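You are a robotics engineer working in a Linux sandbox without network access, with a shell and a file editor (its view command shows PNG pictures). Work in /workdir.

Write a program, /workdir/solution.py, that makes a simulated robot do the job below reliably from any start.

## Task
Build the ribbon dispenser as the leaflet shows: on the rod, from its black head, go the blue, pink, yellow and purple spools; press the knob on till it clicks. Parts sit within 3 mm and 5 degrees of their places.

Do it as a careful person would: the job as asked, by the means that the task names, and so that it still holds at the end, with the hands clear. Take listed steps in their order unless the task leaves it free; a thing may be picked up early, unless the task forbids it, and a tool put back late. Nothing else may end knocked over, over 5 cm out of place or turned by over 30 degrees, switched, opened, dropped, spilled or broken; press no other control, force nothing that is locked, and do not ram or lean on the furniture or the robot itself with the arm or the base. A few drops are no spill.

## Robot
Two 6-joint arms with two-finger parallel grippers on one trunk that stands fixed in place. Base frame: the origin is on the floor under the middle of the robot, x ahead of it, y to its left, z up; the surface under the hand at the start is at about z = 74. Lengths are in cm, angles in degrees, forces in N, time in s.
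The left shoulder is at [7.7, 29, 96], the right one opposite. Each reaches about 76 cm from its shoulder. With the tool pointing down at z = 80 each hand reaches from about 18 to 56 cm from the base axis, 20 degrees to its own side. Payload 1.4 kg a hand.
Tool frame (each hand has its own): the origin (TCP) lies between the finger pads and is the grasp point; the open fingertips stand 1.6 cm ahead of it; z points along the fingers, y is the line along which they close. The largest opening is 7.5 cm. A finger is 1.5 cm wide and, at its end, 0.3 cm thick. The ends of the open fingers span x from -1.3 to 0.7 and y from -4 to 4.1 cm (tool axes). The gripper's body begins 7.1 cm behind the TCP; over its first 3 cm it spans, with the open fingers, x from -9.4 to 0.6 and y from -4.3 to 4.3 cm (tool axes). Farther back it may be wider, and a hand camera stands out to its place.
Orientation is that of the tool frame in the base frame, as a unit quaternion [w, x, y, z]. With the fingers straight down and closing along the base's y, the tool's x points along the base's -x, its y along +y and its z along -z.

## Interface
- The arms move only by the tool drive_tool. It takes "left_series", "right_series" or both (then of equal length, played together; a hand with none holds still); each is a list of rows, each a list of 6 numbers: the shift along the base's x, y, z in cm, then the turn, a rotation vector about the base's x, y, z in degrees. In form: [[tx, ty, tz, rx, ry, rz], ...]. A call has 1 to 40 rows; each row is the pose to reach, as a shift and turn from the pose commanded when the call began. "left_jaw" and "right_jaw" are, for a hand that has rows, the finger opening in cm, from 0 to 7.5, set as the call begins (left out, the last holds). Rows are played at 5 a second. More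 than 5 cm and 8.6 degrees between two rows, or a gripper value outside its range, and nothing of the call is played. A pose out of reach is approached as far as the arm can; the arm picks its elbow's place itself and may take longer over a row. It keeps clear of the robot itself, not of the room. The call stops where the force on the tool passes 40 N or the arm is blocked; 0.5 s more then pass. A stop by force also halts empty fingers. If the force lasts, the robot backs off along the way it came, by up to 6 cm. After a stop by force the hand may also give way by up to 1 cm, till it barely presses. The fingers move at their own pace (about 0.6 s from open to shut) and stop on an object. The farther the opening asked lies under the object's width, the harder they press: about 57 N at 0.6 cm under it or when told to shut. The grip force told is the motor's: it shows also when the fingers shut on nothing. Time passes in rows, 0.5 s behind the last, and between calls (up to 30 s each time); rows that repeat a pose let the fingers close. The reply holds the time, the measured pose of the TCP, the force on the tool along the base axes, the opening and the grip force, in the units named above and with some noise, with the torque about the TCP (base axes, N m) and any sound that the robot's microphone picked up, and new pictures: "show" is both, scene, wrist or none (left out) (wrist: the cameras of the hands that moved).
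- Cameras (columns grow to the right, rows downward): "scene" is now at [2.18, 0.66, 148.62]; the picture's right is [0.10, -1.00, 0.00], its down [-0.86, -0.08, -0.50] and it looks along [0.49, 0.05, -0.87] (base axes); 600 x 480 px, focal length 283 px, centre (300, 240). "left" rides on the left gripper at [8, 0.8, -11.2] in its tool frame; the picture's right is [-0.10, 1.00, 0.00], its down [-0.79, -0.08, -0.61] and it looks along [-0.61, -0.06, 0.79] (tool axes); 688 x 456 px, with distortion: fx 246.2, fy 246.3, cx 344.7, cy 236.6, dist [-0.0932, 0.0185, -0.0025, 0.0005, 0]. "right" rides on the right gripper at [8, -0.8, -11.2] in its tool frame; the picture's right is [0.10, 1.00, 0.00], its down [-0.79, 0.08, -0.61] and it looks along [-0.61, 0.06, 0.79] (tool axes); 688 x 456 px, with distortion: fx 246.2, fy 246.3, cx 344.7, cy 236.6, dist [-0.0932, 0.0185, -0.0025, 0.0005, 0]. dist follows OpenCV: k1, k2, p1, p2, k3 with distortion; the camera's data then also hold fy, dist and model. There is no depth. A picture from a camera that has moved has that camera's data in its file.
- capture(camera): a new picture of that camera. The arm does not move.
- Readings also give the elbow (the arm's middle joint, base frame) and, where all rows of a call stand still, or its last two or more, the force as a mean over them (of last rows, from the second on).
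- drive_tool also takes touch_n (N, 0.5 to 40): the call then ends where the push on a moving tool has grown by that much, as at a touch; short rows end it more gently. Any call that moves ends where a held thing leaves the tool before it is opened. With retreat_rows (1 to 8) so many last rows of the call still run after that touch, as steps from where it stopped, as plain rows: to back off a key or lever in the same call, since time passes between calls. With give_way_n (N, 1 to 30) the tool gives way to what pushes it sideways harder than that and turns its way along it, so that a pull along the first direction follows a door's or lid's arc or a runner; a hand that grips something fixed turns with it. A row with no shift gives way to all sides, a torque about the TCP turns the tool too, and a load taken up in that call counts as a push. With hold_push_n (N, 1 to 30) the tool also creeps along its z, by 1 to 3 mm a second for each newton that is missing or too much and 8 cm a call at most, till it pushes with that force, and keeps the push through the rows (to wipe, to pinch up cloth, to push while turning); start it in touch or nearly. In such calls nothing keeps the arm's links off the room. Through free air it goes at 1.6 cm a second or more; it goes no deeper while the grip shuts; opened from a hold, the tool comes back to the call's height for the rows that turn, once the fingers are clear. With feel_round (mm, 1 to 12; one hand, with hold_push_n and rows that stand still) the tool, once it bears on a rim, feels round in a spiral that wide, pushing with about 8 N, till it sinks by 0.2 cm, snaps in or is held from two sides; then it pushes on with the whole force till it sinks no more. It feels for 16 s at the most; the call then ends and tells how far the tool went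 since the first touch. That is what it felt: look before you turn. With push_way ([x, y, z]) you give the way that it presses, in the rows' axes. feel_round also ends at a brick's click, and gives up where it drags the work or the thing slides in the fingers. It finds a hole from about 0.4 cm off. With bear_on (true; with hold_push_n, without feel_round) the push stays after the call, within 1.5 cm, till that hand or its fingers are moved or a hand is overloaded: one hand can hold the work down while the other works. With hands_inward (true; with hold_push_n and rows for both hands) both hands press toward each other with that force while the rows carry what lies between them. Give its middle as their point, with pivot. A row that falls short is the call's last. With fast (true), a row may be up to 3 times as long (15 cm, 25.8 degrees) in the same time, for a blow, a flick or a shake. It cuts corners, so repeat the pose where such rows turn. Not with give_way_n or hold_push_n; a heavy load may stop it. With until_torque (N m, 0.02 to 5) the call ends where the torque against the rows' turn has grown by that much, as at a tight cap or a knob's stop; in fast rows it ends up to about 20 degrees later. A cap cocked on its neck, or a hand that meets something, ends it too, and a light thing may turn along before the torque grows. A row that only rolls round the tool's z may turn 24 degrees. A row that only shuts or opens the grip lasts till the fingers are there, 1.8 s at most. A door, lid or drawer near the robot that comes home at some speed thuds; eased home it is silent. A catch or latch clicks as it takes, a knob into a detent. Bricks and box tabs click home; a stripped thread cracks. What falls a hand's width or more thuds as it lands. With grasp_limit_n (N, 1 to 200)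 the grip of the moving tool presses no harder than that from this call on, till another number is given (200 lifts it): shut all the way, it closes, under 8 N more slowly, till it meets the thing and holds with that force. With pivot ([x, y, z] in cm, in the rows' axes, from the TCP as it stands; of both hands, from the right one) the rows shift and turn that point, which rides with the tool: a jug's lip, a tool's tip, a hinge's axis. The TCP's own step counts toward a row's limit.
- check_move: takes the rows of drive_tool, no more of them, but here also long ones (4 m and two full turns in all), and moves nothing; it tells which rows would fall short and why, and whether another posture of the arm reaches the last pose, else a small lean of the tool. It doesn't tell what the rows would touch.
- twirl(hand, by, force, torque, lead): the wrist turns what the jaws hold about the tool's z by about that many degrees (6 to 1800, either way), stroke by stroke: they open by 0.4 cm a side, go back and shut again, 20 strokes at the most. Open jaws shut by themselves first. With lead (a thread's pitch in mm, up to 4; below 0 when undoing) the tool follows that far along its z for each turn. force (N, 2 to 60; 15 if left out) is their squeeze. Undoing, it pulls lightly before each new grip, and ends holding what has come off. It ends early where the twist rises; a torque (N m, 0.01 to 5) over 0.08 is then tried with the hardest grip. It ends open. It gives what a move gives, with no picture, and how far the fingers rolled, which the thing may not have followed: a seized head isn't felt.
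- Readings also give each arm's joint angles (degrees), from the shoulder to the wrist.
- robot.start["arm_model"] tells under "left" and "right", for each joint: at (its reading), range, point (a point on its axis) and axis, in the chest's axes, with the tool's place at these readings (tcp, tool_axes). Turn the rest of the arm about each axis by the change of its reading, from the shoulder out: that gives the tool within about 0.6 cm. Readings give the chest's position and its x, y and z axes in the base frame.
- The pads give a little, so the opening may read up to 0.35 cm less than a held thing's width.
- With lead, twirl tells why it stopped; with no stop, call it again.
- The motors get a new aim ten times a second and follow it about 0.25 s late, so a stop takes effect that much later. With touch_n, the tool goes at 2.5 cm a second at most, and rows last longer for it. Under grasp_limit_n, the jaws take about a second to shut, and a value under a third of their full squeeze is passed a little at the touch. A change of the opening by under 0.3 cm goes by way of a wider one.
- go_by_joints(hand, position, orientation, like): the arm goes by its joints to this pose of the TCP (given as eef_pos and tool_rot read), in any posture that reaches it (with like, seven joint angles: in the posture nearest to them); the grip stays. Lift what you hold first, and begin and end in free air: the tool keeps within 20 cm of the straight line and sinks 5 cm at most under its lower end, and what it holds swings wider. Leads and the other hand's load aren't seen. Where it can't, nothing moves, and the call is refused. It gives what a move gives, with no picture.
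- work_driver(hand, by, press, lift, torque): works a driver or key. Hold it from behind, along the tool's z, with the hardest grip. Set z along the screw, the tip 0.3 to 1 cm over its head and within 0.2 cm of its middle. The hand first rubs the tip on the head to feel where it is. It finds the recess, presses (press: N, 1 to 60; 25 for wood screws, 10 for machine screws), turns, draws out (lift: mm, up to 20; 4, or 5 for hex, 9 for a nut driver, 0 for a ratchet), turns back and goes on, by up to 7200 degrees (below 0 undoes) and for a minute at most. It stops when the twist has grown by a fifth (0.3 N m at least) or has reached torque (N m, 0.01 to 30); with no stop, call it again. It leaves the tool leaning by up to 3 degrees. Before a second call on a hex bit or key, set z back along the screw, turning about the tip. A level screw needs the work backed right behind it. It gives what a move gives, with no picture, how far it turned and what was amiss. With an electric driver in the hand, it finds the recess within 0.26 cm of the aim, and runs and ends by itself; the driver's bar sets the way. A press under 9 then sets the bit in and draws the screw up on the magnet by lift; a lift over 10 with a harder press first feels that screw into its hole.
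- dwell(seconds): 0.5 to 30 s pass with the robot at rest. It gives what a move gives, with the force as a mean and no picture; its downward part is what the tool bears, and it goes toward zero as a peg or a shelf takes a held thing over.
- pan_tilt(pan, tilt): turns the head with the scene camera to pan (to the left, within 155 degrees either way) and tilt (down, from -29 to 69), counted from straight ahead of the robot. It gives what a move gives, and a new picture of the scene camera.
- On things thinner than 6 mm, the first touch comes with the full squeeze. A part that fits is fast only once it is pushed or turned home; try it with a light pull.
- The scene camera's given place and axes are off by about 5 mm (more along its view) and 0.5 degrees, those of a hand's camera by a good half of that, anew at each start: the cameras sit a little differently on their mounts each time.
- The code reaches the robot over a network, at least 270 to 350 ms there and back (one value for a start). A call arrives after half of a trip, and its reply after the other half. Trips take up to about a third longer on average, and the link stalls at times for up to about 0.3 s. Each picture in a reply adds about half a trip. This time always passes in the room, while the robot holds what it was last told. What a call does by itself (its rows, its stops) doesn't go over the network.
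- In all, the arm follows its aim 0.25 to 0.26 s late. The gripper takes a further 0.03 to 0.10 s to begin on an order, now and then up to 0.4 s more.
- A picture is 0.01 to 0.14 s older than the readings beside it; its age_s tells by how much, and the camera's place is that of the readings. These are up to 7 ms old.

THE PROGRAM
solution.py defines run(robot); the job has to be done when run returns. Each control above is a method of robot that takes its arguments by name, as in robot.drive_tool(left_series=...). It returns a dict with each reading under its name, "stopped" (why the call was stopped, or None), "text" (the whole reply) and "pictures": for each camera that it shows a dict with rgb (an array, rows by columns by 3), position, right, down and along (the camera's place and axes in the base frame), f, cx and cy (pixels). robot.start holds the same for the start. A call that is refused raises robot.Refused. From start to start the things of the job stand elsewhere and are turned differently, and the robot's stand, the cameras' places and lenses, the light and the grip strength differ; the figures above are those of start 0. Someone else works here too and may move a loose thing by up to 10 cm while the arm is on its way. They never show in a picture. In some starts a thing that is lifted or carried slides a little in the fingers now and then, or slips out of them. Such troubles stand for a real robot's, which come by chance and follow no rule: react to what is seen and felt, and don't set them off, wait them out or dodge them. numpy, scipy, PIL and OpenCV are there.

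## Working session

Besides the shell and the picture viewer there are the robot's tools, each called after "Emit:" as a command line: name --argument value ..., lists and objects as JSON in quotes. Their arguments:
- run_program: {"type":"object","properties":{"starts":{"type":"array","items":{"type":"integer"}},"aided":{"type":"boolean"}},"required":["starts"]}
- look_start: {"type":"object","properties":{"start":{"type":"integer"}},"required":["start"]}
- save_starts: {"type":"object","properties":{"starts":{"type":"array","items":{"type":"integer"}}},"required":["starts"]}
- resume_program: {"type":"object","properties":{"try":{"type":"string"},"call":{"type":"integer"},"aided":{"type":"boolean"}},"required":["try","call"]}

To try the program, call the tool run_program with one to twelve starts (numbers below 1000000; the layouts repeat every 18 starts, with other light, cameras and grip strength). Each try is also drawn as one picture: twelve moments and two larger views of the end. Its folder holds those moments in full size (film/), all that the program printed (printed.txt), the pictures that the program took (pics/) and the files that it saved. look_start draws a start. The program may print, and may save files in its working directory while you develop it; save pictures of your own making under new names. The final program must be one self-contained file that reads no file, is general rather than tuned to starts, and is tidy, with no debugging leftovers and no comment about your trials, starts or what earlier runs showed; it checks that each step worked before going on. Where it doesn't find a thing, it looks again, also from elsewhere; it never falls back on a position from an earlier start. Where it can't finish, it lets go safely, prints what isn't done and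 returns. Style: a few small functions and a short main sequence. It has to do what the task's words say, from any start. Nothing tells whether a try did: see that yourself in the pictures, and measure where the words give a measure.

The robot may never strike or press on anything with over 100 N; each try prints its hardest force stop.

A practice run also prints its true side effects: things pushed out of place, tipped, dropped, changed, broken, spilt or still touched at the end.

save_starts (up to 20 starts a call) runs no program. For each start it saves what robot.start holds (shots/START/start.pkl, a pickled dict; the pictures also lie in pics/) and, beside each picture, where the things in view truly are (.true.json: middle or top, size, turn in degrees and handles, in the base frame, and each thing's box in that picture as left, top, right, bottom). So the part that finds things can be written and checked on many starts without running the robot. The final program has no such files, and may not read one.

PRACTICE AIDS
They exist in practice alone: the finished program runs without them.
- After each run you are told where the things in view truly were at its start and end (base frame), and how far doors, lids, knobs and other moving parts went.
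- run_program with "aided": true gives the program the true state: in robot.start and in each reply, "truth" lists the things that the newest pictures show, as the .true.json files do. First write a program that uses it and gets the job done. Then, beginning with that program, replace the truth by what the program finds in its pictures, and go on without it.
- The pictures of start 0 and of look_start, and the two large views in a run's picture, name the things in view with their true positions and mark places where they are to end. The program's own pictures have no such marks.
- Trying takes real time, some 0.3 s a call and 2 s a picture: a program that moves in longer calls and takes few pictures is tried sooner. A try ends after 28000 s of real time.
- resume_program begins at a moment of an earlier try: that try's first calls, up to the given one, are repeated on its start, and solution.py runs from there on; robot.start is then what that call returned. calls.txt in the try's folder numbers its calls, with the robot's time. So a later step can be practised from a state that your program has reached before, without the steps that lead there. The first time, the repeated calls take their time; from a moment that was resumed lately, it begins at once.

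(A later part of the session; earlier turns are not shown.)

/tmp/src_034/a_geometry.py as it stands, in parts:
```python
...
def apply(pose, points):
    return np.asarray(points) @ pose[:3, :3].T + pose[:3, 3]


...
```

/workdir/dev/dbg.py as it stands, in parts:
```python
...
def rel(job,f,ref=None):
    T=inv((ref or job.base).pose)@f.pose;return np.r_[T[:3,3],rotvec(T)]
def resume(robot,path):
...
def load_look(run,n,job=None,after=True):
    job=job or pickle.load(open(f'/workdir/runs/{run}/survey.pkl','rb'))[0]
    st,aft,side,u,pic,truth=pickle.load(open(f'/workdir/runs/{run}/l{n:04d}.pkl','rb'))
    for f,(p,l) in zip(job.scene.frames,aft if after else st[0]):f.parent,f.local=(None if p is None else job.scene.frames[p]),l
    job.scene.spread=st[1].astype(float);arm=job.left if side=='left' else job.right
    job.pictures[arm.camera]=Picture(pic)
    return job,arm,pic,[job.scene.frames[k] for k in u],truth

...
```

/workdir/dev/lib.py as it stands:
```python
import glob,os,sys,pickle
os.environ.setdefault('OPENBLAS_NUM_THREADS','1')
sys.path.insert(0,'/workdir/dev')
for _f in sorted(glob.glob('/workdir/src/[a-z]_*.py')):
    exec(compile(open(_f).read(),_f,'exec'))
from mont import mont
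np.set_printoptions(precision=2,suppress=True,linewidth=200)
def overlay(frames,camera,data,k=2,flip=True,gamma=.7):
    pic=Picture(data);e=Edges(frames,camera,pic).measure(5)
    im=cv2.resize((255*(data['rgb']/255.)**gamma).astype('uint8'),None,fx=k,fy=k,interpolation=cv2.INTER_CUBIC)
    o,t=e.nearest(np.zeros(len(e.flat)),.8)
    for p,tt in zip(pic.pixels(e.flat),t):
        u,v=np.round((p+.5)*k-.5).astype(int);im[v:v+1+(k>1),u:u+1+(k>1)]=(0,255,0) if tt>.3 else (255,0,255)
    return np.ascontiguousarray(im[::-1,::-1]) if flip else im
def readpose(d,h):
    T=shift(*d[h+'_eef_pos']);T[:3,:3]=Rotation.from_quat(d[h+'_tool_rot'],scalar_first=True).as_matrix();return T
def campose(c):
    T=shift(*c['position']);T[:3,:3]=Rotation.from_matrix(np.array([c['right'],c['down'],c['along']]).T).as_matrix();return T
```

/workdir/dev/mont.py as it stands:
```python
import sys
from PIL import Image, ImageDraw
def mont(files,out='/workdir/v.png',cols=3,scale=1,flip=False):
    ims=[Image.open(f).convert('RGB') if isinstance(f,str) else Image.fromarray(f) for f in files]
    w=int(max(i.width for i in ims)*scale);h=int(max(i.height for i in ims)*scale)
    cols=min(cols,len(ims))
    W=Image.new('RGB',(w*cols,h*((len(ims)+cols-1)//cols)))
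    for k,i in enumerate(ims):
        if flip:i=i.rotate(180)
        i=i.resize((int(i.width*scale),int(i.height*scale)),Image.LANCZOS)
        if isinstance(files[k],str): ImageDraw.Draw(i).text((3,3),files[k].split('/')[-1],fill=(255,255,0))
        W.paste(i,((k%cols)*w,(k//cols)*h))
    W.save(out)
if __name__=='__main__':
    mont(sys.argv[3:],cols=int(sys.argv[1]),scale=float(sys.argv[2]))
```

View /workdir/v.png

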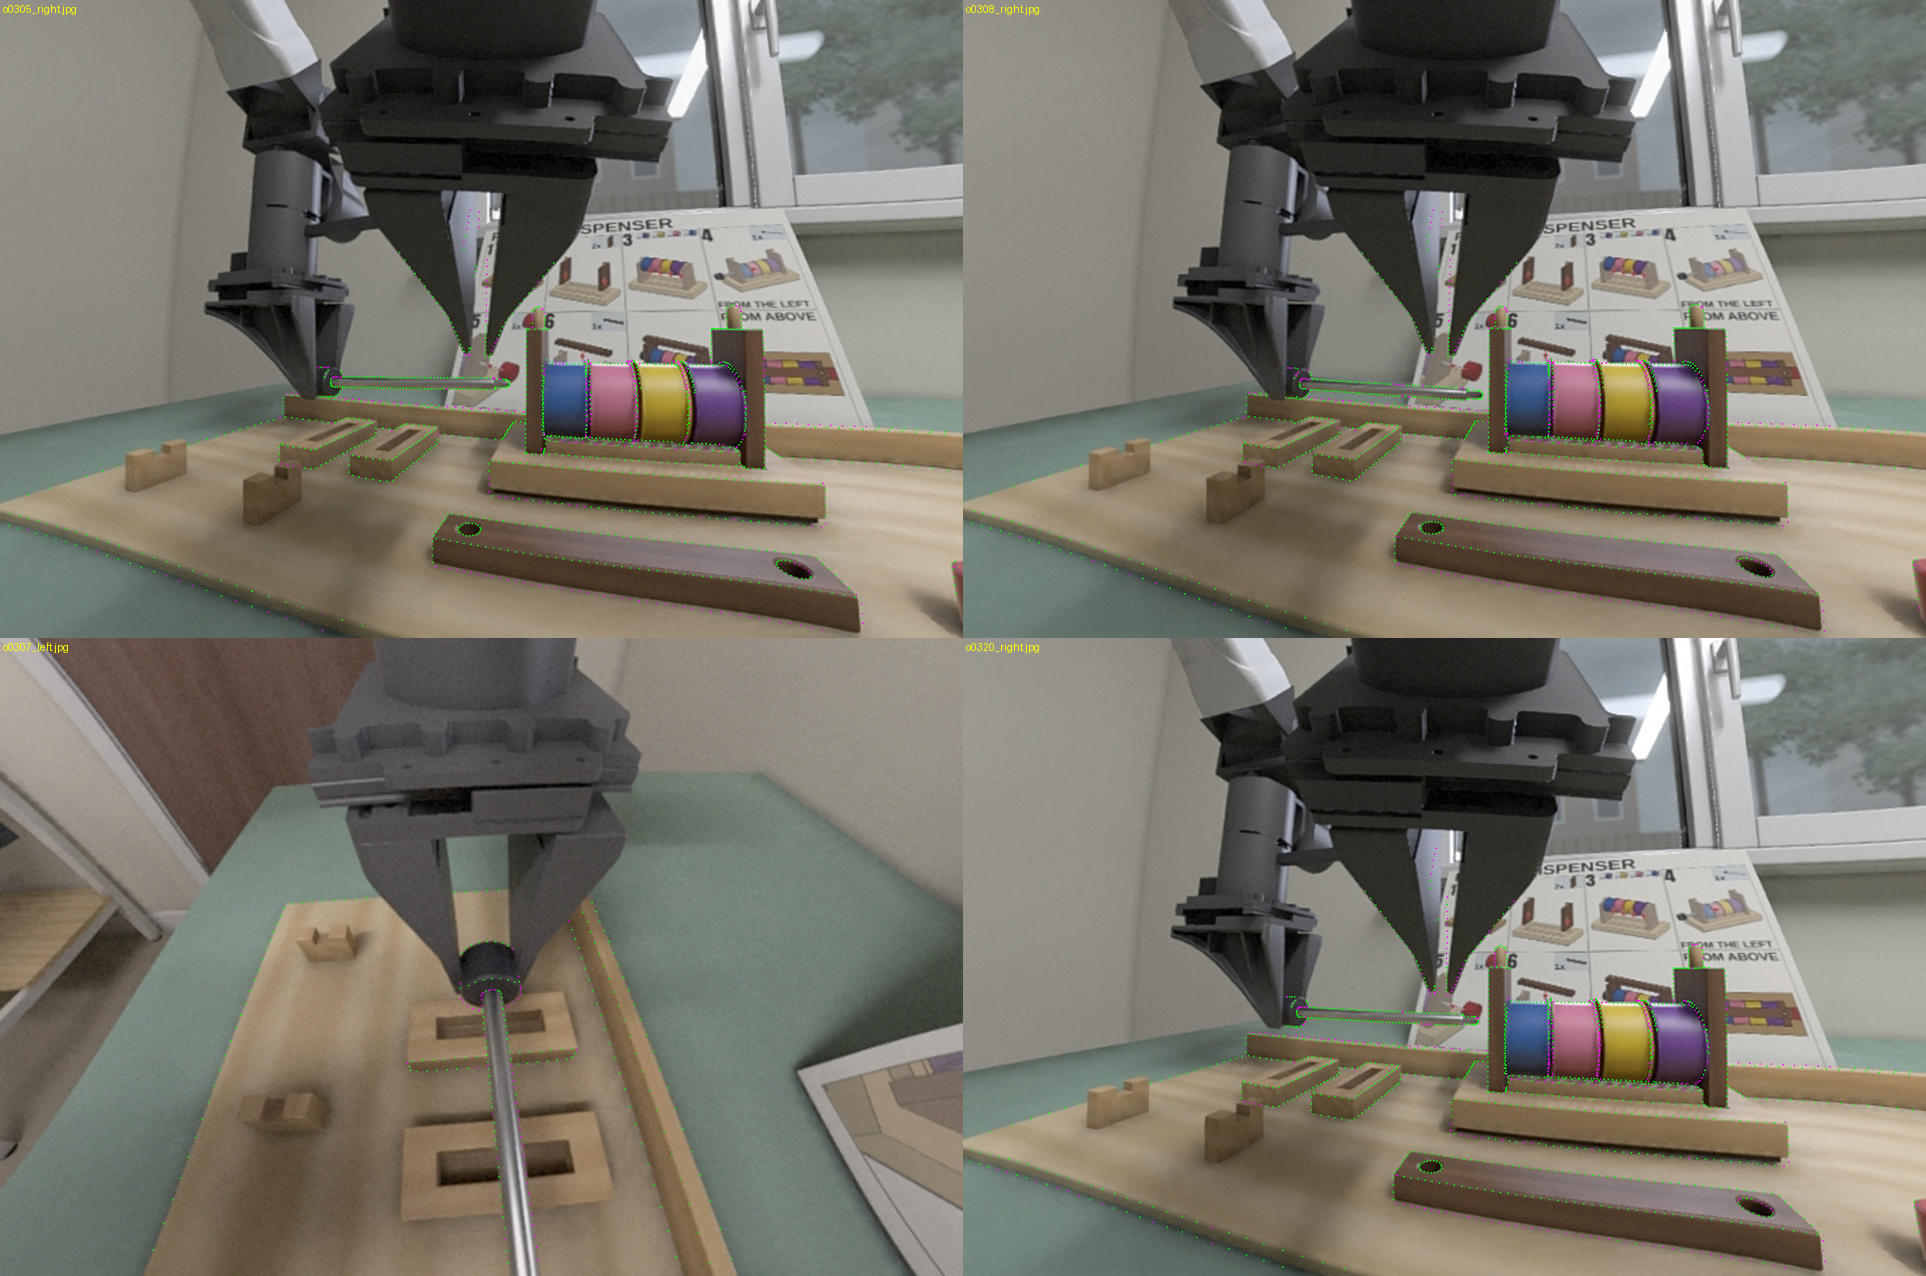

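```bash
cd /workdir; dev/lg 040_start16 586 626 | grep -v "^recover" | cut -c1-215 | awk '{k=$0; gsub(/[0-9.]/,"",k); if(k!=p)print; p=k}'
```

```text
 [381] l drive 6 t1284 lag [.04 -.11 .07 -.09 -.05 -.2] w2.27 [-2 0 0]
put_back left
 [382] drive_tool ['left hand out of reach, approached as far as the arm can: row 33 (row 33: the arm would meet the other arm; short by .8 cm and 8.0 degrees)']
 [382] l drive 60 t1294 lag [7.69 1.22 16.76 -6.07 2.2 67.65] w2.40 [5 -7 3]
 [383] r grip 2 t1296 lag [-1.71 .7 -1.19 -.51 3.89 4.02] w1.78 [-6 5 -6]
 [384] drive_tool ['right hand out of reach, approached as far as the arm can: row 2 (row 2: the arm would meet the other arm; short by .3 cm and 1.0 degrees)']
 [384] r drive 6 t1297 lag [-1.55 .7 -1.14 -.7 3.72 3.5] w1.78 [-7 3 -6]
 [385] drive_tool ['right hand out of reach, approached as far as the arm can: row 2 (row 2: the arm would meet the other arm; short by 1.2 cm and 1.0 degrees)']
 [385] r drive 51 t1301 lag [13.34 55.44 -12.43 8.69 -42.04 12.22] w1.78 [-8 4 -6]
set_rod rod
pick rod 
 [386] drive_tool ['left hand out of reach, approached as far as the arm can: row 1 (row 1: the arm would meet the other arm; short by .7 cm and .0 degrees)']
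 [386] l drive 42 t1305 lag [-10.49 -14.58 14.38 -.13 -15.1 -114.68] w2.39 [7 -5 4]
set_rod: the left arm was stopped
 [387] drive_tool ['left hand out of reach, approached as far as the arm can: row 1 (row 1: the arm would meet the other arm; short by .4 cm and .0 degrees)']
 [387] l drive 8 t1306 lag [-.1 -.25 -2.97 0 0 -.02] w2.39 [6 -4 4]
 [388] r grip 2 t1308 lag [.15 -.24 -.01 -.24 -.32 -.79] w2.83 [-6 4 -5]
 [389] r drive 8 t1310 lag [-.79 -1.25 -1.91 -3.15 2.66 -.18] w2.83 [-5 5 -16]
 [390] drive_tool ['stopped in row 7 (right hand): the force on the tool passed its limit at 40 N (the readings are from after the stop); the commanded pose is now the measured one']
 [390] r drive 57 t1315 lag [11.17 53.08 -7 3.94 -33.64 14.81] w2.78 [-1 0 -1]
set_rod rod
regrip rod 
pick rod 
 [391] drive_tool ['left hand out of reach, approached as far as the arm can: row 9 (row 9: the arm would meet the other arm; short by .3 cm and 3.0 degrees)']
 [391] l drive 32 t1323 lag [7.15 -.21 18.63 -8.86 -3.65 42.96] w2.30 [10 0 1]
set_rod: the left arm was stopped
 [392] drive_tool ['left hand out of reach, approached as far as the arm can: row 1 (row 1: the arm would meet the other arm; short by .4 cm and .0 degrees)']
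 [392] l drive 8 t1324 lag [-.02 .01 -2.99 0 0 0] w2.30 [7 0 -1]
 [393] r grip 2 t1326 lag [-1.11 -.24 -.58 -1.67 1.7 .83] w3.79 [-6 -1 1]
 [394] r drive 8 t1328 lag [-.66 -1.27 -1.55 -3.48 3.22 .76] w3.80 [-7 -3 -11]
 [395] drive_tool ['right hand out of reach, approached as far as the arm can: row 6 (row 6: the arm would meet the other arm; short by 1.0 cm and 1.0 degrees)']
 [395] r drive 50 t1333 lag [9.26 50.23 -4.52 -1.1 -25.29 19.37] w3.82 [-9 0 -12]
set_rod rod
regrip rod 
pick rod 
 [396] drive_tool ['left hand out of reach, approached as far as the arm can: row 2 (row 2: the arm would meet the other arm; short by .5 cm and 2.0 degrees)']
 [396] l drive 24 t1339 lag [6.91 -.45 19.3 -10.14 -3.11 42.82] w2.29 [10 0 12]
set_rod: the left arm was stopped
```

```bash
cd /workdir; dev/q 040_start8 556 640 | grep -vE "^(pick|set_knob knob|spot)|inhand" | cut -c1-120 | head -42; echo;  dev/q 040_start9 783 860 | grep -vE "^(pick|set_knob knob|spot)" | cut -c1-120 | head -36
```

```text
find knob
 True .38 [-5.97 -9.65 .9 -.01 -.01 .38]
 [353] look r [-.15 .02 -.03 .05 .46 .03] boar 303/.70 base 57/.75
 ends knob 3.0 -> 4.2 
 ends knob 4.2 -> 8.8 
 .54 [-5.91 -9.6 .74 -.39 4.37 .4] [.54, .46, .36, .35]
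 [357] look l [.07 -.06 -.18 -.4 .05 .28] boar 196/.72 base 90/.83
 ends knob 3.0 -> 4.2 
 ends knob 4.2 -> 8.9 
 ends knob 8.9 -> 14.2 
 .65 [-5.9 -9.63 .79 .73 3.86 .34] [.65, .5, .48, .43]
 FOLLOW handle 111 .28 .56 [-.11 .19 -.13 -.7 -.72 0]
 ends knob 14.2 -> 19.6 
 [361] look r [.14 .04 .11 -.59 -.5 -.29] boar 180/.64 base 145/.45 knob 25/.69
 [363] look r [-.03 .03 -.05 -.09 -.04 .28] boar 66/.71 base 145/.46 knob 26/.55
 [368] look r [-.05 -.2 .01 .42 .34 .05] boar 73/.63 base 68/.46 knob 16/.97
 [371] look l [-.09 .16 .02 -.17 -.41 -.64] boar 237/.74 base 110/.71 base 110/.71 knob 27/.42 rod 25/.53
 [373] look r [-.11 .09 -.01 0 -.2 -.03] boar 73/.66 base 73/.44 knob 16/.92
 FOLLOW knob 29 .28 .28 [0 0 0 0 0 0]
 [374] look l [.06 -.01 .01 -.05 .12 .19] boar 243/.74 base 127/.70 knob 29/.28
 miss knob [.14 -.1 -.06 .18 0 .29]
 [377] look l [-.11 -.15 .14 .43 .23 .08] boar 87/.61 base 66/.79 rod 6/.61
 [379] look l [.06 .16 .06 -.04 -.09 -.03] boar 78/.59 base 58/.68 rod 0/1.00
 [383] look r [0 .02 .01 -.01 -.07 -.02] boar 71/.66 base 73/.52 base 73/.52
 [385] look r [.04 -.06 -.02 -.03 -.01 -.11] boar 68/.68 base 75/.57 knob 16/.95
 miss knob [.09 .05 .09 -.06 0 .05]
 [387] look r [-.01 .05 .06 .03 -.07 .01] boar 70/.66 base 80/.51 knob 15/.96
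 miss knob [.03 -.06 -.04 -.09 0 -.14]
 [391] look r [0 .03 .03 -.05 -.12 -.1] boar 70/.66 base 73/.53 base 73/.53
 [393] look r [-.04 .06 -.04 -.01 .02 .07] boar 68/.67 base 77/.56 knob 14/.97
 miss knob [-.09 -.28 -.07 -.93 .04 -.56]
 [395] look r [-.03 -.02 0 .04 -.01 -.07] boar 69/.68 base 78/.60 knob 15/.94
 miss knob [.24 .12 .17 .35 -.01 .28]
 [397] look r [0 .03 0 0 .04 -.07] boar 70/.68 base 77/.57 knob 15/.95
 miss knob [.03 .04 .01 .3 -.01 .03]
 [402] look r [-.01 -.08 0 -.11 -.04 -.01] boar 69/.69 base 74/.61 base 74/.61
 [404] look r [0 .03 -.03 .1 -.07 -.12] boar 70/.67 base 78/.56 knob 13/.96

find knob
 True .32 [-6.83 -8.1 .9 0 -.02 .01]
 [488] look r [-.11 -.01 -.1 .22 .67 .12] boar 314/.77 base 97/.79
 ends knob 2.0 -> 2.8 
 ends knob 2.8 -> 6.3 
 .51 [-6.67 -8.08 1.17 -49.01 -37.25 135.24] [.51, .45, .42, .33]
 [491] look l [.07 -.31 .01 .13 .47 .24] boar 254/.71 base 116/.71
 ends knob 2.0 -> 2.7 
 ends knob 2.7 -> 6.1 
 ends knob 6.1 -> 10.5 
 .45 [-6.51 -8 .95 -50.24 -38.43 134.71] [.45, .43, .4, .35]
 ends knob 10.5 -> 13.9 
 [495] look r [.03 .11 .09 -.02 .19 .09] boar 304/.81 base 91/.78 knob 22/.47
 [497] look r [.03 -.15 .01 -.23 .19 -.23] boar 248/.72 base 62/.82 knob 18/.70
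 [501] look r [.03 -.06 -.01 -.11 -.77 .46] boar 54/.58 base 44/.57 knob 6/.96
 inhand knob [.18 .02 .21 -.93 -.51 .6] 
 ends knob 13.9 -> 18.0 
 [503] look l [-.08 .15 -.04 .03 -.18 .09] boar 253/.71 base 160/.61 base 160/.61 knob 29/.35 rod 30/.42
 inhand knob [0 0 0 0 0 0] 
set_knob: the knob has slid in the fingers
regrip knob 
 [510] look r [.01 .14 0 .4 .61 -.13] boar 308/.70 base 94/.88 knob 21/.76
 inhand knob [.03 -.03 -.35 -.25 6.9 -.06] 
 [512] look r [.01 -.05 -.04 -.06 .13 -.1] boar 291/.68 base 108/.76 knob 20/.83
 inhand knob [.02 -.04 -.39 -.29 7.03 -.05] 
 miss knob [.07 .02 .02 0 -.12 .28]
 [516] look r [-.03 -.11 0 .08 -.63 -.24] boar 181/.57 base 36/.34 knob 21/.91
 [520] look r [.05 .08 .06 -.5 .02 .3] boar 73/.63 base 57/.72 knob 16/.96
 inhand knob [-.01 -.01 -.07 .1 -1.64 .07] 
 [522] look l [.04 0 0 -.02 -.06 .18] boar 164/.74 base 170/.66 base 170/.66 knob 11/.63 rod 29/.48
 inhand knob [-.12 .01 -.64 1.05 .41 .3] 
 [524] look r [.01 .01 -.06 -.01 .05 .08] boar 70/.67 base 52/.70 knob 10/1.00
 [525] look l [-.01 .01 -.01 .03 .03 -.05] boar 161/.74 base 172/.62 knob 8/.85
 inhand knob [-.13 .01 -.67 1.09 1.01 .31] 
 miss knob [.07 .09 .17 -.62 0 .17]
```

```bash
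cd /workdir; cat dev/zoom.py | head -30; dev/lg 040_start8 612 660 | grep -vE "inhand|look" | cut -c1-200 | head -24
```

```text
import sys; sys.path.insert(0,'/workdir/dev')
from dbg import *
# zoom.py RUN half_px n:frameindex:x,y,z ...   (frame: b=base r=rod k=knob h=handle)
job=resume(None,'/workdir/runs/014_start0/step6.pkl');ims=[];H=int(sys.argv[2]);k=max(1,240//H)
for a in sys.argv[3:]:
    n,f,p=a.split(':');job,arm,pic,u,truth=load_look(sys.argv[1],int(n),job)
    fr={'b':job.base,'r':job.rod,'k':job.knob,'h':job.handle,'B':job.board,'t':arm.tool}[f]
    P=Picture(pic);s=apply(inv(arm.camera.pose)@fr.pose,np.array(eval(p),float));c=P.pixels(s[:2]/s[2]).round().astype(int)
    c=np.clip(c,H,np.array(pic['rgb'].shape[1::-1])-H)
    im=pic['rgb'][c[1]-H:c[1]+H,c[0]-H:c[0]+H];im=cv2.resize((255*(im/255.)**.55).astype('uint8'),None,fx=k,fy=k,interpolation=cv2.INTER_CUBIC)
    e=Edges(job.scene.frames,arm.camera,P).measure(5);o,t=e.nearest(np.zeros(len(e.flat)),.8)
    for q,tt in zip(P.pixels(e.flat),t):
        u,v=np.round((q-c+H+.5)*k-.5).astype(int)
        if u>0 and v>0:im[v:v+2,u:u+2]=(0,255,0) if tt>.3 else (255,0,255)
    ims.append(im[::-1,::-1,::-1])
while len(ims)%3 and len(ims)>3:ims.append(ims[0]*0)
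cv2.imwrite('/workdir/v.png',np.vstack([np.hstack(ims[i:i+3]) for i in range(0,len(ims),3)]))
 [382] l drive 10 t1364 lag [-.01 0 -.01 .06 .15 .01] w2.26 [0 0 0]
 [384] r drive 10 t1367 lag [-.13 .06 -.08 .05 .03 .04] w2.22 [0 0 -1]
 miss knob [.09 .05 .09 -.06 0 .05]
 [386] r drive 10 t1371 lag [0 .03 -.02 .06 -.07 .1] w2.22 [-1 0 0]
 miss knob [.03 -.06 -.04 -.09 0 -.14]
 [388] r drive 11 t1376 lag [.07 -.06 .07 .14 .08 .09] w2.22 [1 -1 0]
 [392] r drive 12 t1385 lag [.14 .25 .08 .96 -1.07 .54] w2.22 [0 1 0]
 miss knob [-.09 -.28 -.07 -.93 .04 -.56]
 [394] r drive 10 t1389 lag [-.2 -.07 -.16 -.38 .89 -.02] w2.22 [1 0 0]
 miss knob [.24 .12 .17 .35 -.01 .28]
 [396] r drive 10 t1393 lag [-.03 -.04 -.01 -.29 .3 .05] w2.22 [0 0 0]
 miss knob [.03 .04 .01 .3 -.01 .03]
 [398] r drive 33 t1402 lag [-.1 -.69 -.35 -1.92 .52 -.57] w2.22 [-2 -4 0]
 [399] r drive 10 t1404 lag [-.09 -.7 -.37 -2 .37 -.82] w2.22 [0 -3 0]
 [403] r drive 12 t1414 lag [.06 .46 .19 1.48 -.27 .77] w2.22 [1 0 -1]
 miss knob [-.05 -.48 -.19 -1.5 .05 -.71]
 [405] r drive 11 t1418 lag [.05 .24 .23 .99 .01 .24] w2.22 [-1 0 0]
 miss knob [0 -.36 -.32 -.95 .03 -.62]
 [407] r drive 10 t1422 lag [.03 .19 .2 .9 -.31 .27] w2.22 [-1 0 0]
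 miss knob [-.01 -.23 -.2 -.99 .03 -.2]
 [409] r drive 10 t1426 lag [-.03 .09 .07 .36 .13 .06] w2.22 [0 0 1]
 miss knob [0 -.02 -.06 -.3 .01 -.02]
 [411] r drive 33 t1435 lag [-.05 -.7 -.26 -1.75 .22 -.5] w2.22 [-1 -3 0]
 [412] r drive 10 t1438 lag [-.03 -.62 -.37 -1.71 .26 -.58] w2.22 [-1 -4 0]
```

```bash
cd /workdir; python dev/zoom.py 040_start8 40 353:k:0,0,0 357:k:0,0,0 361:k:0,0,0 371:k:0,0,0 374:k:0,0,0 387:k:0,0,0; cp v.png m0.png; python dev/zoom.py 040_start9 40 488:k:0,0,0 491:k:0,0,0 495:k:0,0,0 503:k:0,0,0 516:k:0,0,0 525:k:0,0,0; cp v.png m1.png; python dev/mont.py 1 0.9 m0.png m1.png
```

```text
(no output)
```

View /workdir/v.png

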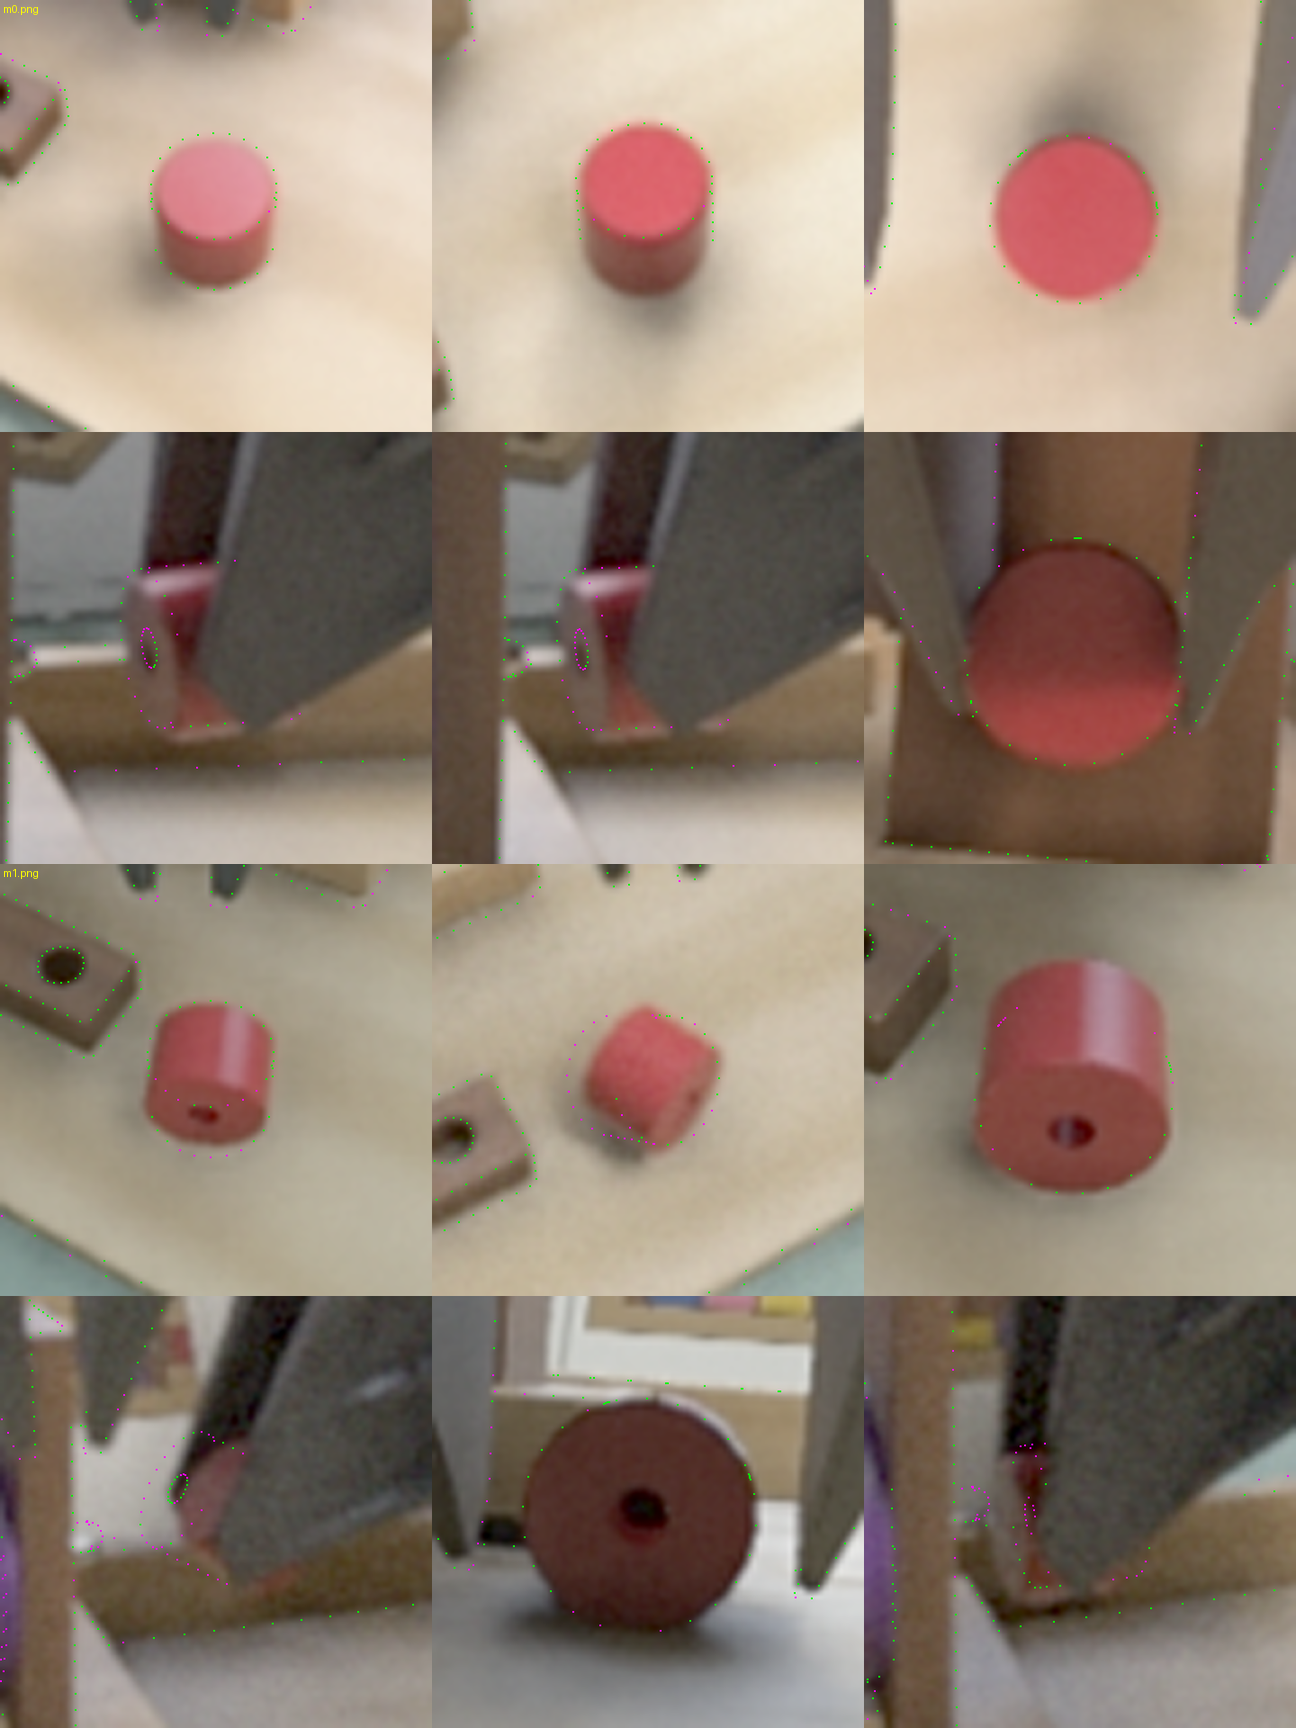

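```bash
cd /workdir; cat > dev/tr.py <<'E'
import sys;sys.path.insert(0,'/workdir/dev')
from dbg import *
# tr.py RUN names n... : truth (rel. to true base start) and model (rel. to model base)
job=resume(None,'runs/037_start29/step0.pkl')
for n in sys.argv[3:]:
    _,arm,pic,u,truth=load_look(sys.argv[1],int(n),job);s=f'{n}{arm.side[0]}'
    for k in sys.argv[2].split(','):
        s+=f' | {k} '+' '.join(str(np.round(t['centre'],2))+str(t.get('yaw',t.get('turn',''))) for t in truth if t['name'].endswith(k))
        s+=' M'+' '.join(str(np.round(apply(p.pose,(p.skin.min(0)+p.skin.max(0))/2),2)) for p in job.parts+[job.base] if p.name.endswith(k))
    print(s)
E
python dev/tr.py 040_start8 knob,rod,upright,base 374 379 383 387 391 397 402 410 | tr -s ' ' | cut -c1-330; python dev/zoom.py 040_start8 60 371:b:0,-7,5.2 379:b:0,7,5.2 391:b:0,-7,5.2
```

```text
374l | knob [ 44.8 -14.3 79.7]-179.0 M[ 45. -13.73 79.83] | rod [45.1 -4.5 79.6]0.0 M[45.27 -3.94 79.73] | upright [ 45. -11.2 80.6]-90.0 [45. 1.1 80.6]-90.0 M[ 45.23 -10.55 80.66] [45.34 1.71 80.66] | base [45. -5. 76.1]-90.0 M[45.26 -4.43 76.15]
379l | knob [ 44.9 -14.3 79.7]-179.0 M[ 45.04 -13.73 79.85] | rod [45.1 -4.5 79.6]0.0 M[45.27 -3.92 79.73] | upright [ 45. -11.2 80.6]-90.0 [45. 1.1 80.6]-90.0 M[ 45.24 -10.53 80.66] [45.32 1.71 80.68] | base [45. -5. 76.1]-90.0 M[45.27 -4.4 76.15]
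383r | knob [ 44.9 -14.3 79.7]-179.0 M[ 45.04 -13.71 79.85] | rod [45.1 -4.5 79.7]-1.0 M[45.41 -3.9 79.79] | upright [ 45. -11.2 80.6]-90.0 [45. 1.1 80.6]-90.0 M[ 45.24 -10.58 80.66] [45.55 1.86 80.68] | base [45. -5. 76.1]-90.0 M[45.4 -4.25 76.15]
387r | knob [ 45. -13.8 79.7]-180.0 M[ 45.13 -13.17 79.78] | rod [45.1 -4.5 79.7]-1.0 M[45.43 -3.83 79.79] | upright [ 45. -11.2 80.6]-90.0 [45. 1.1 80.6]-90.0 M[ 45.23 -10.56 80.66] [45.57 1.93 80.68] | base [45. -5. 76.1]-90.0 M[45.42 -4.18 76.15]
391r | knob [ 45.1 -12.6 79.7]180.0 M[ 45.24 -11.95 79.79] | rod [45.1 -4.7 79.6]0.0 M[45.46 -3.78 79.79] | upright [ 45.1 -11.1 80.6]-90.0 [45. 1. 80.6]-90.0 M[ 45.19 -10.48 80.67] [45.65 1.98 80.68] | base [45. -5. 76.1]-90.0 M[45.44 -4.13 76.15]
397r | knob [ 45. -13.8 79.6]-180.0 M[ 45.1 -13.14 79.72] | rod [45.1 -4.8 79.7]0.0 M[45.42 -3.71 79.79] | upright [ 45.1 -11.2 80.6]-90.0 [45. 0.9 80.6]-90.0 M[ 45.17 -10.47 80.68] [45.59 2.05 80.68] | base [45. -5. 76.1]-90.0 M[45.41 -4.06 76.15]
402r | knob [ 45. -13.7 79.2]180.0 M[ 45.06 -12.98 79.29] | rod [45.1 -4.6 79.7]-2.0 M[45.41 -3.63 79.79] | upright [ 45.1 -11.1 80.6]-90.0 [45. 1.1 80.6]-90.0 M[ 45.16 -10.38 80.68] [45.56 2.13 80.68] | base [45. -5. 76.1]-90.0 M[45.4 -3.98 76.15]
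410r | knob [ 45.1 -13.7 79.6]-180.0 M[ 45.13 -12.97 79.79] | rod [45.1 -4.7 79.7]-3.0 M[45.41 -3.59 79.79] | upright [ 45.1 -11.2 80.6]-90.0 [45. 1. 80.6]-90.0 M[ 45.13 -10.39 80.69] [45.55 2.17 80.68] | base [45. -5. 76.1]-90.0 M[45.4 -3.94 76.15]
```

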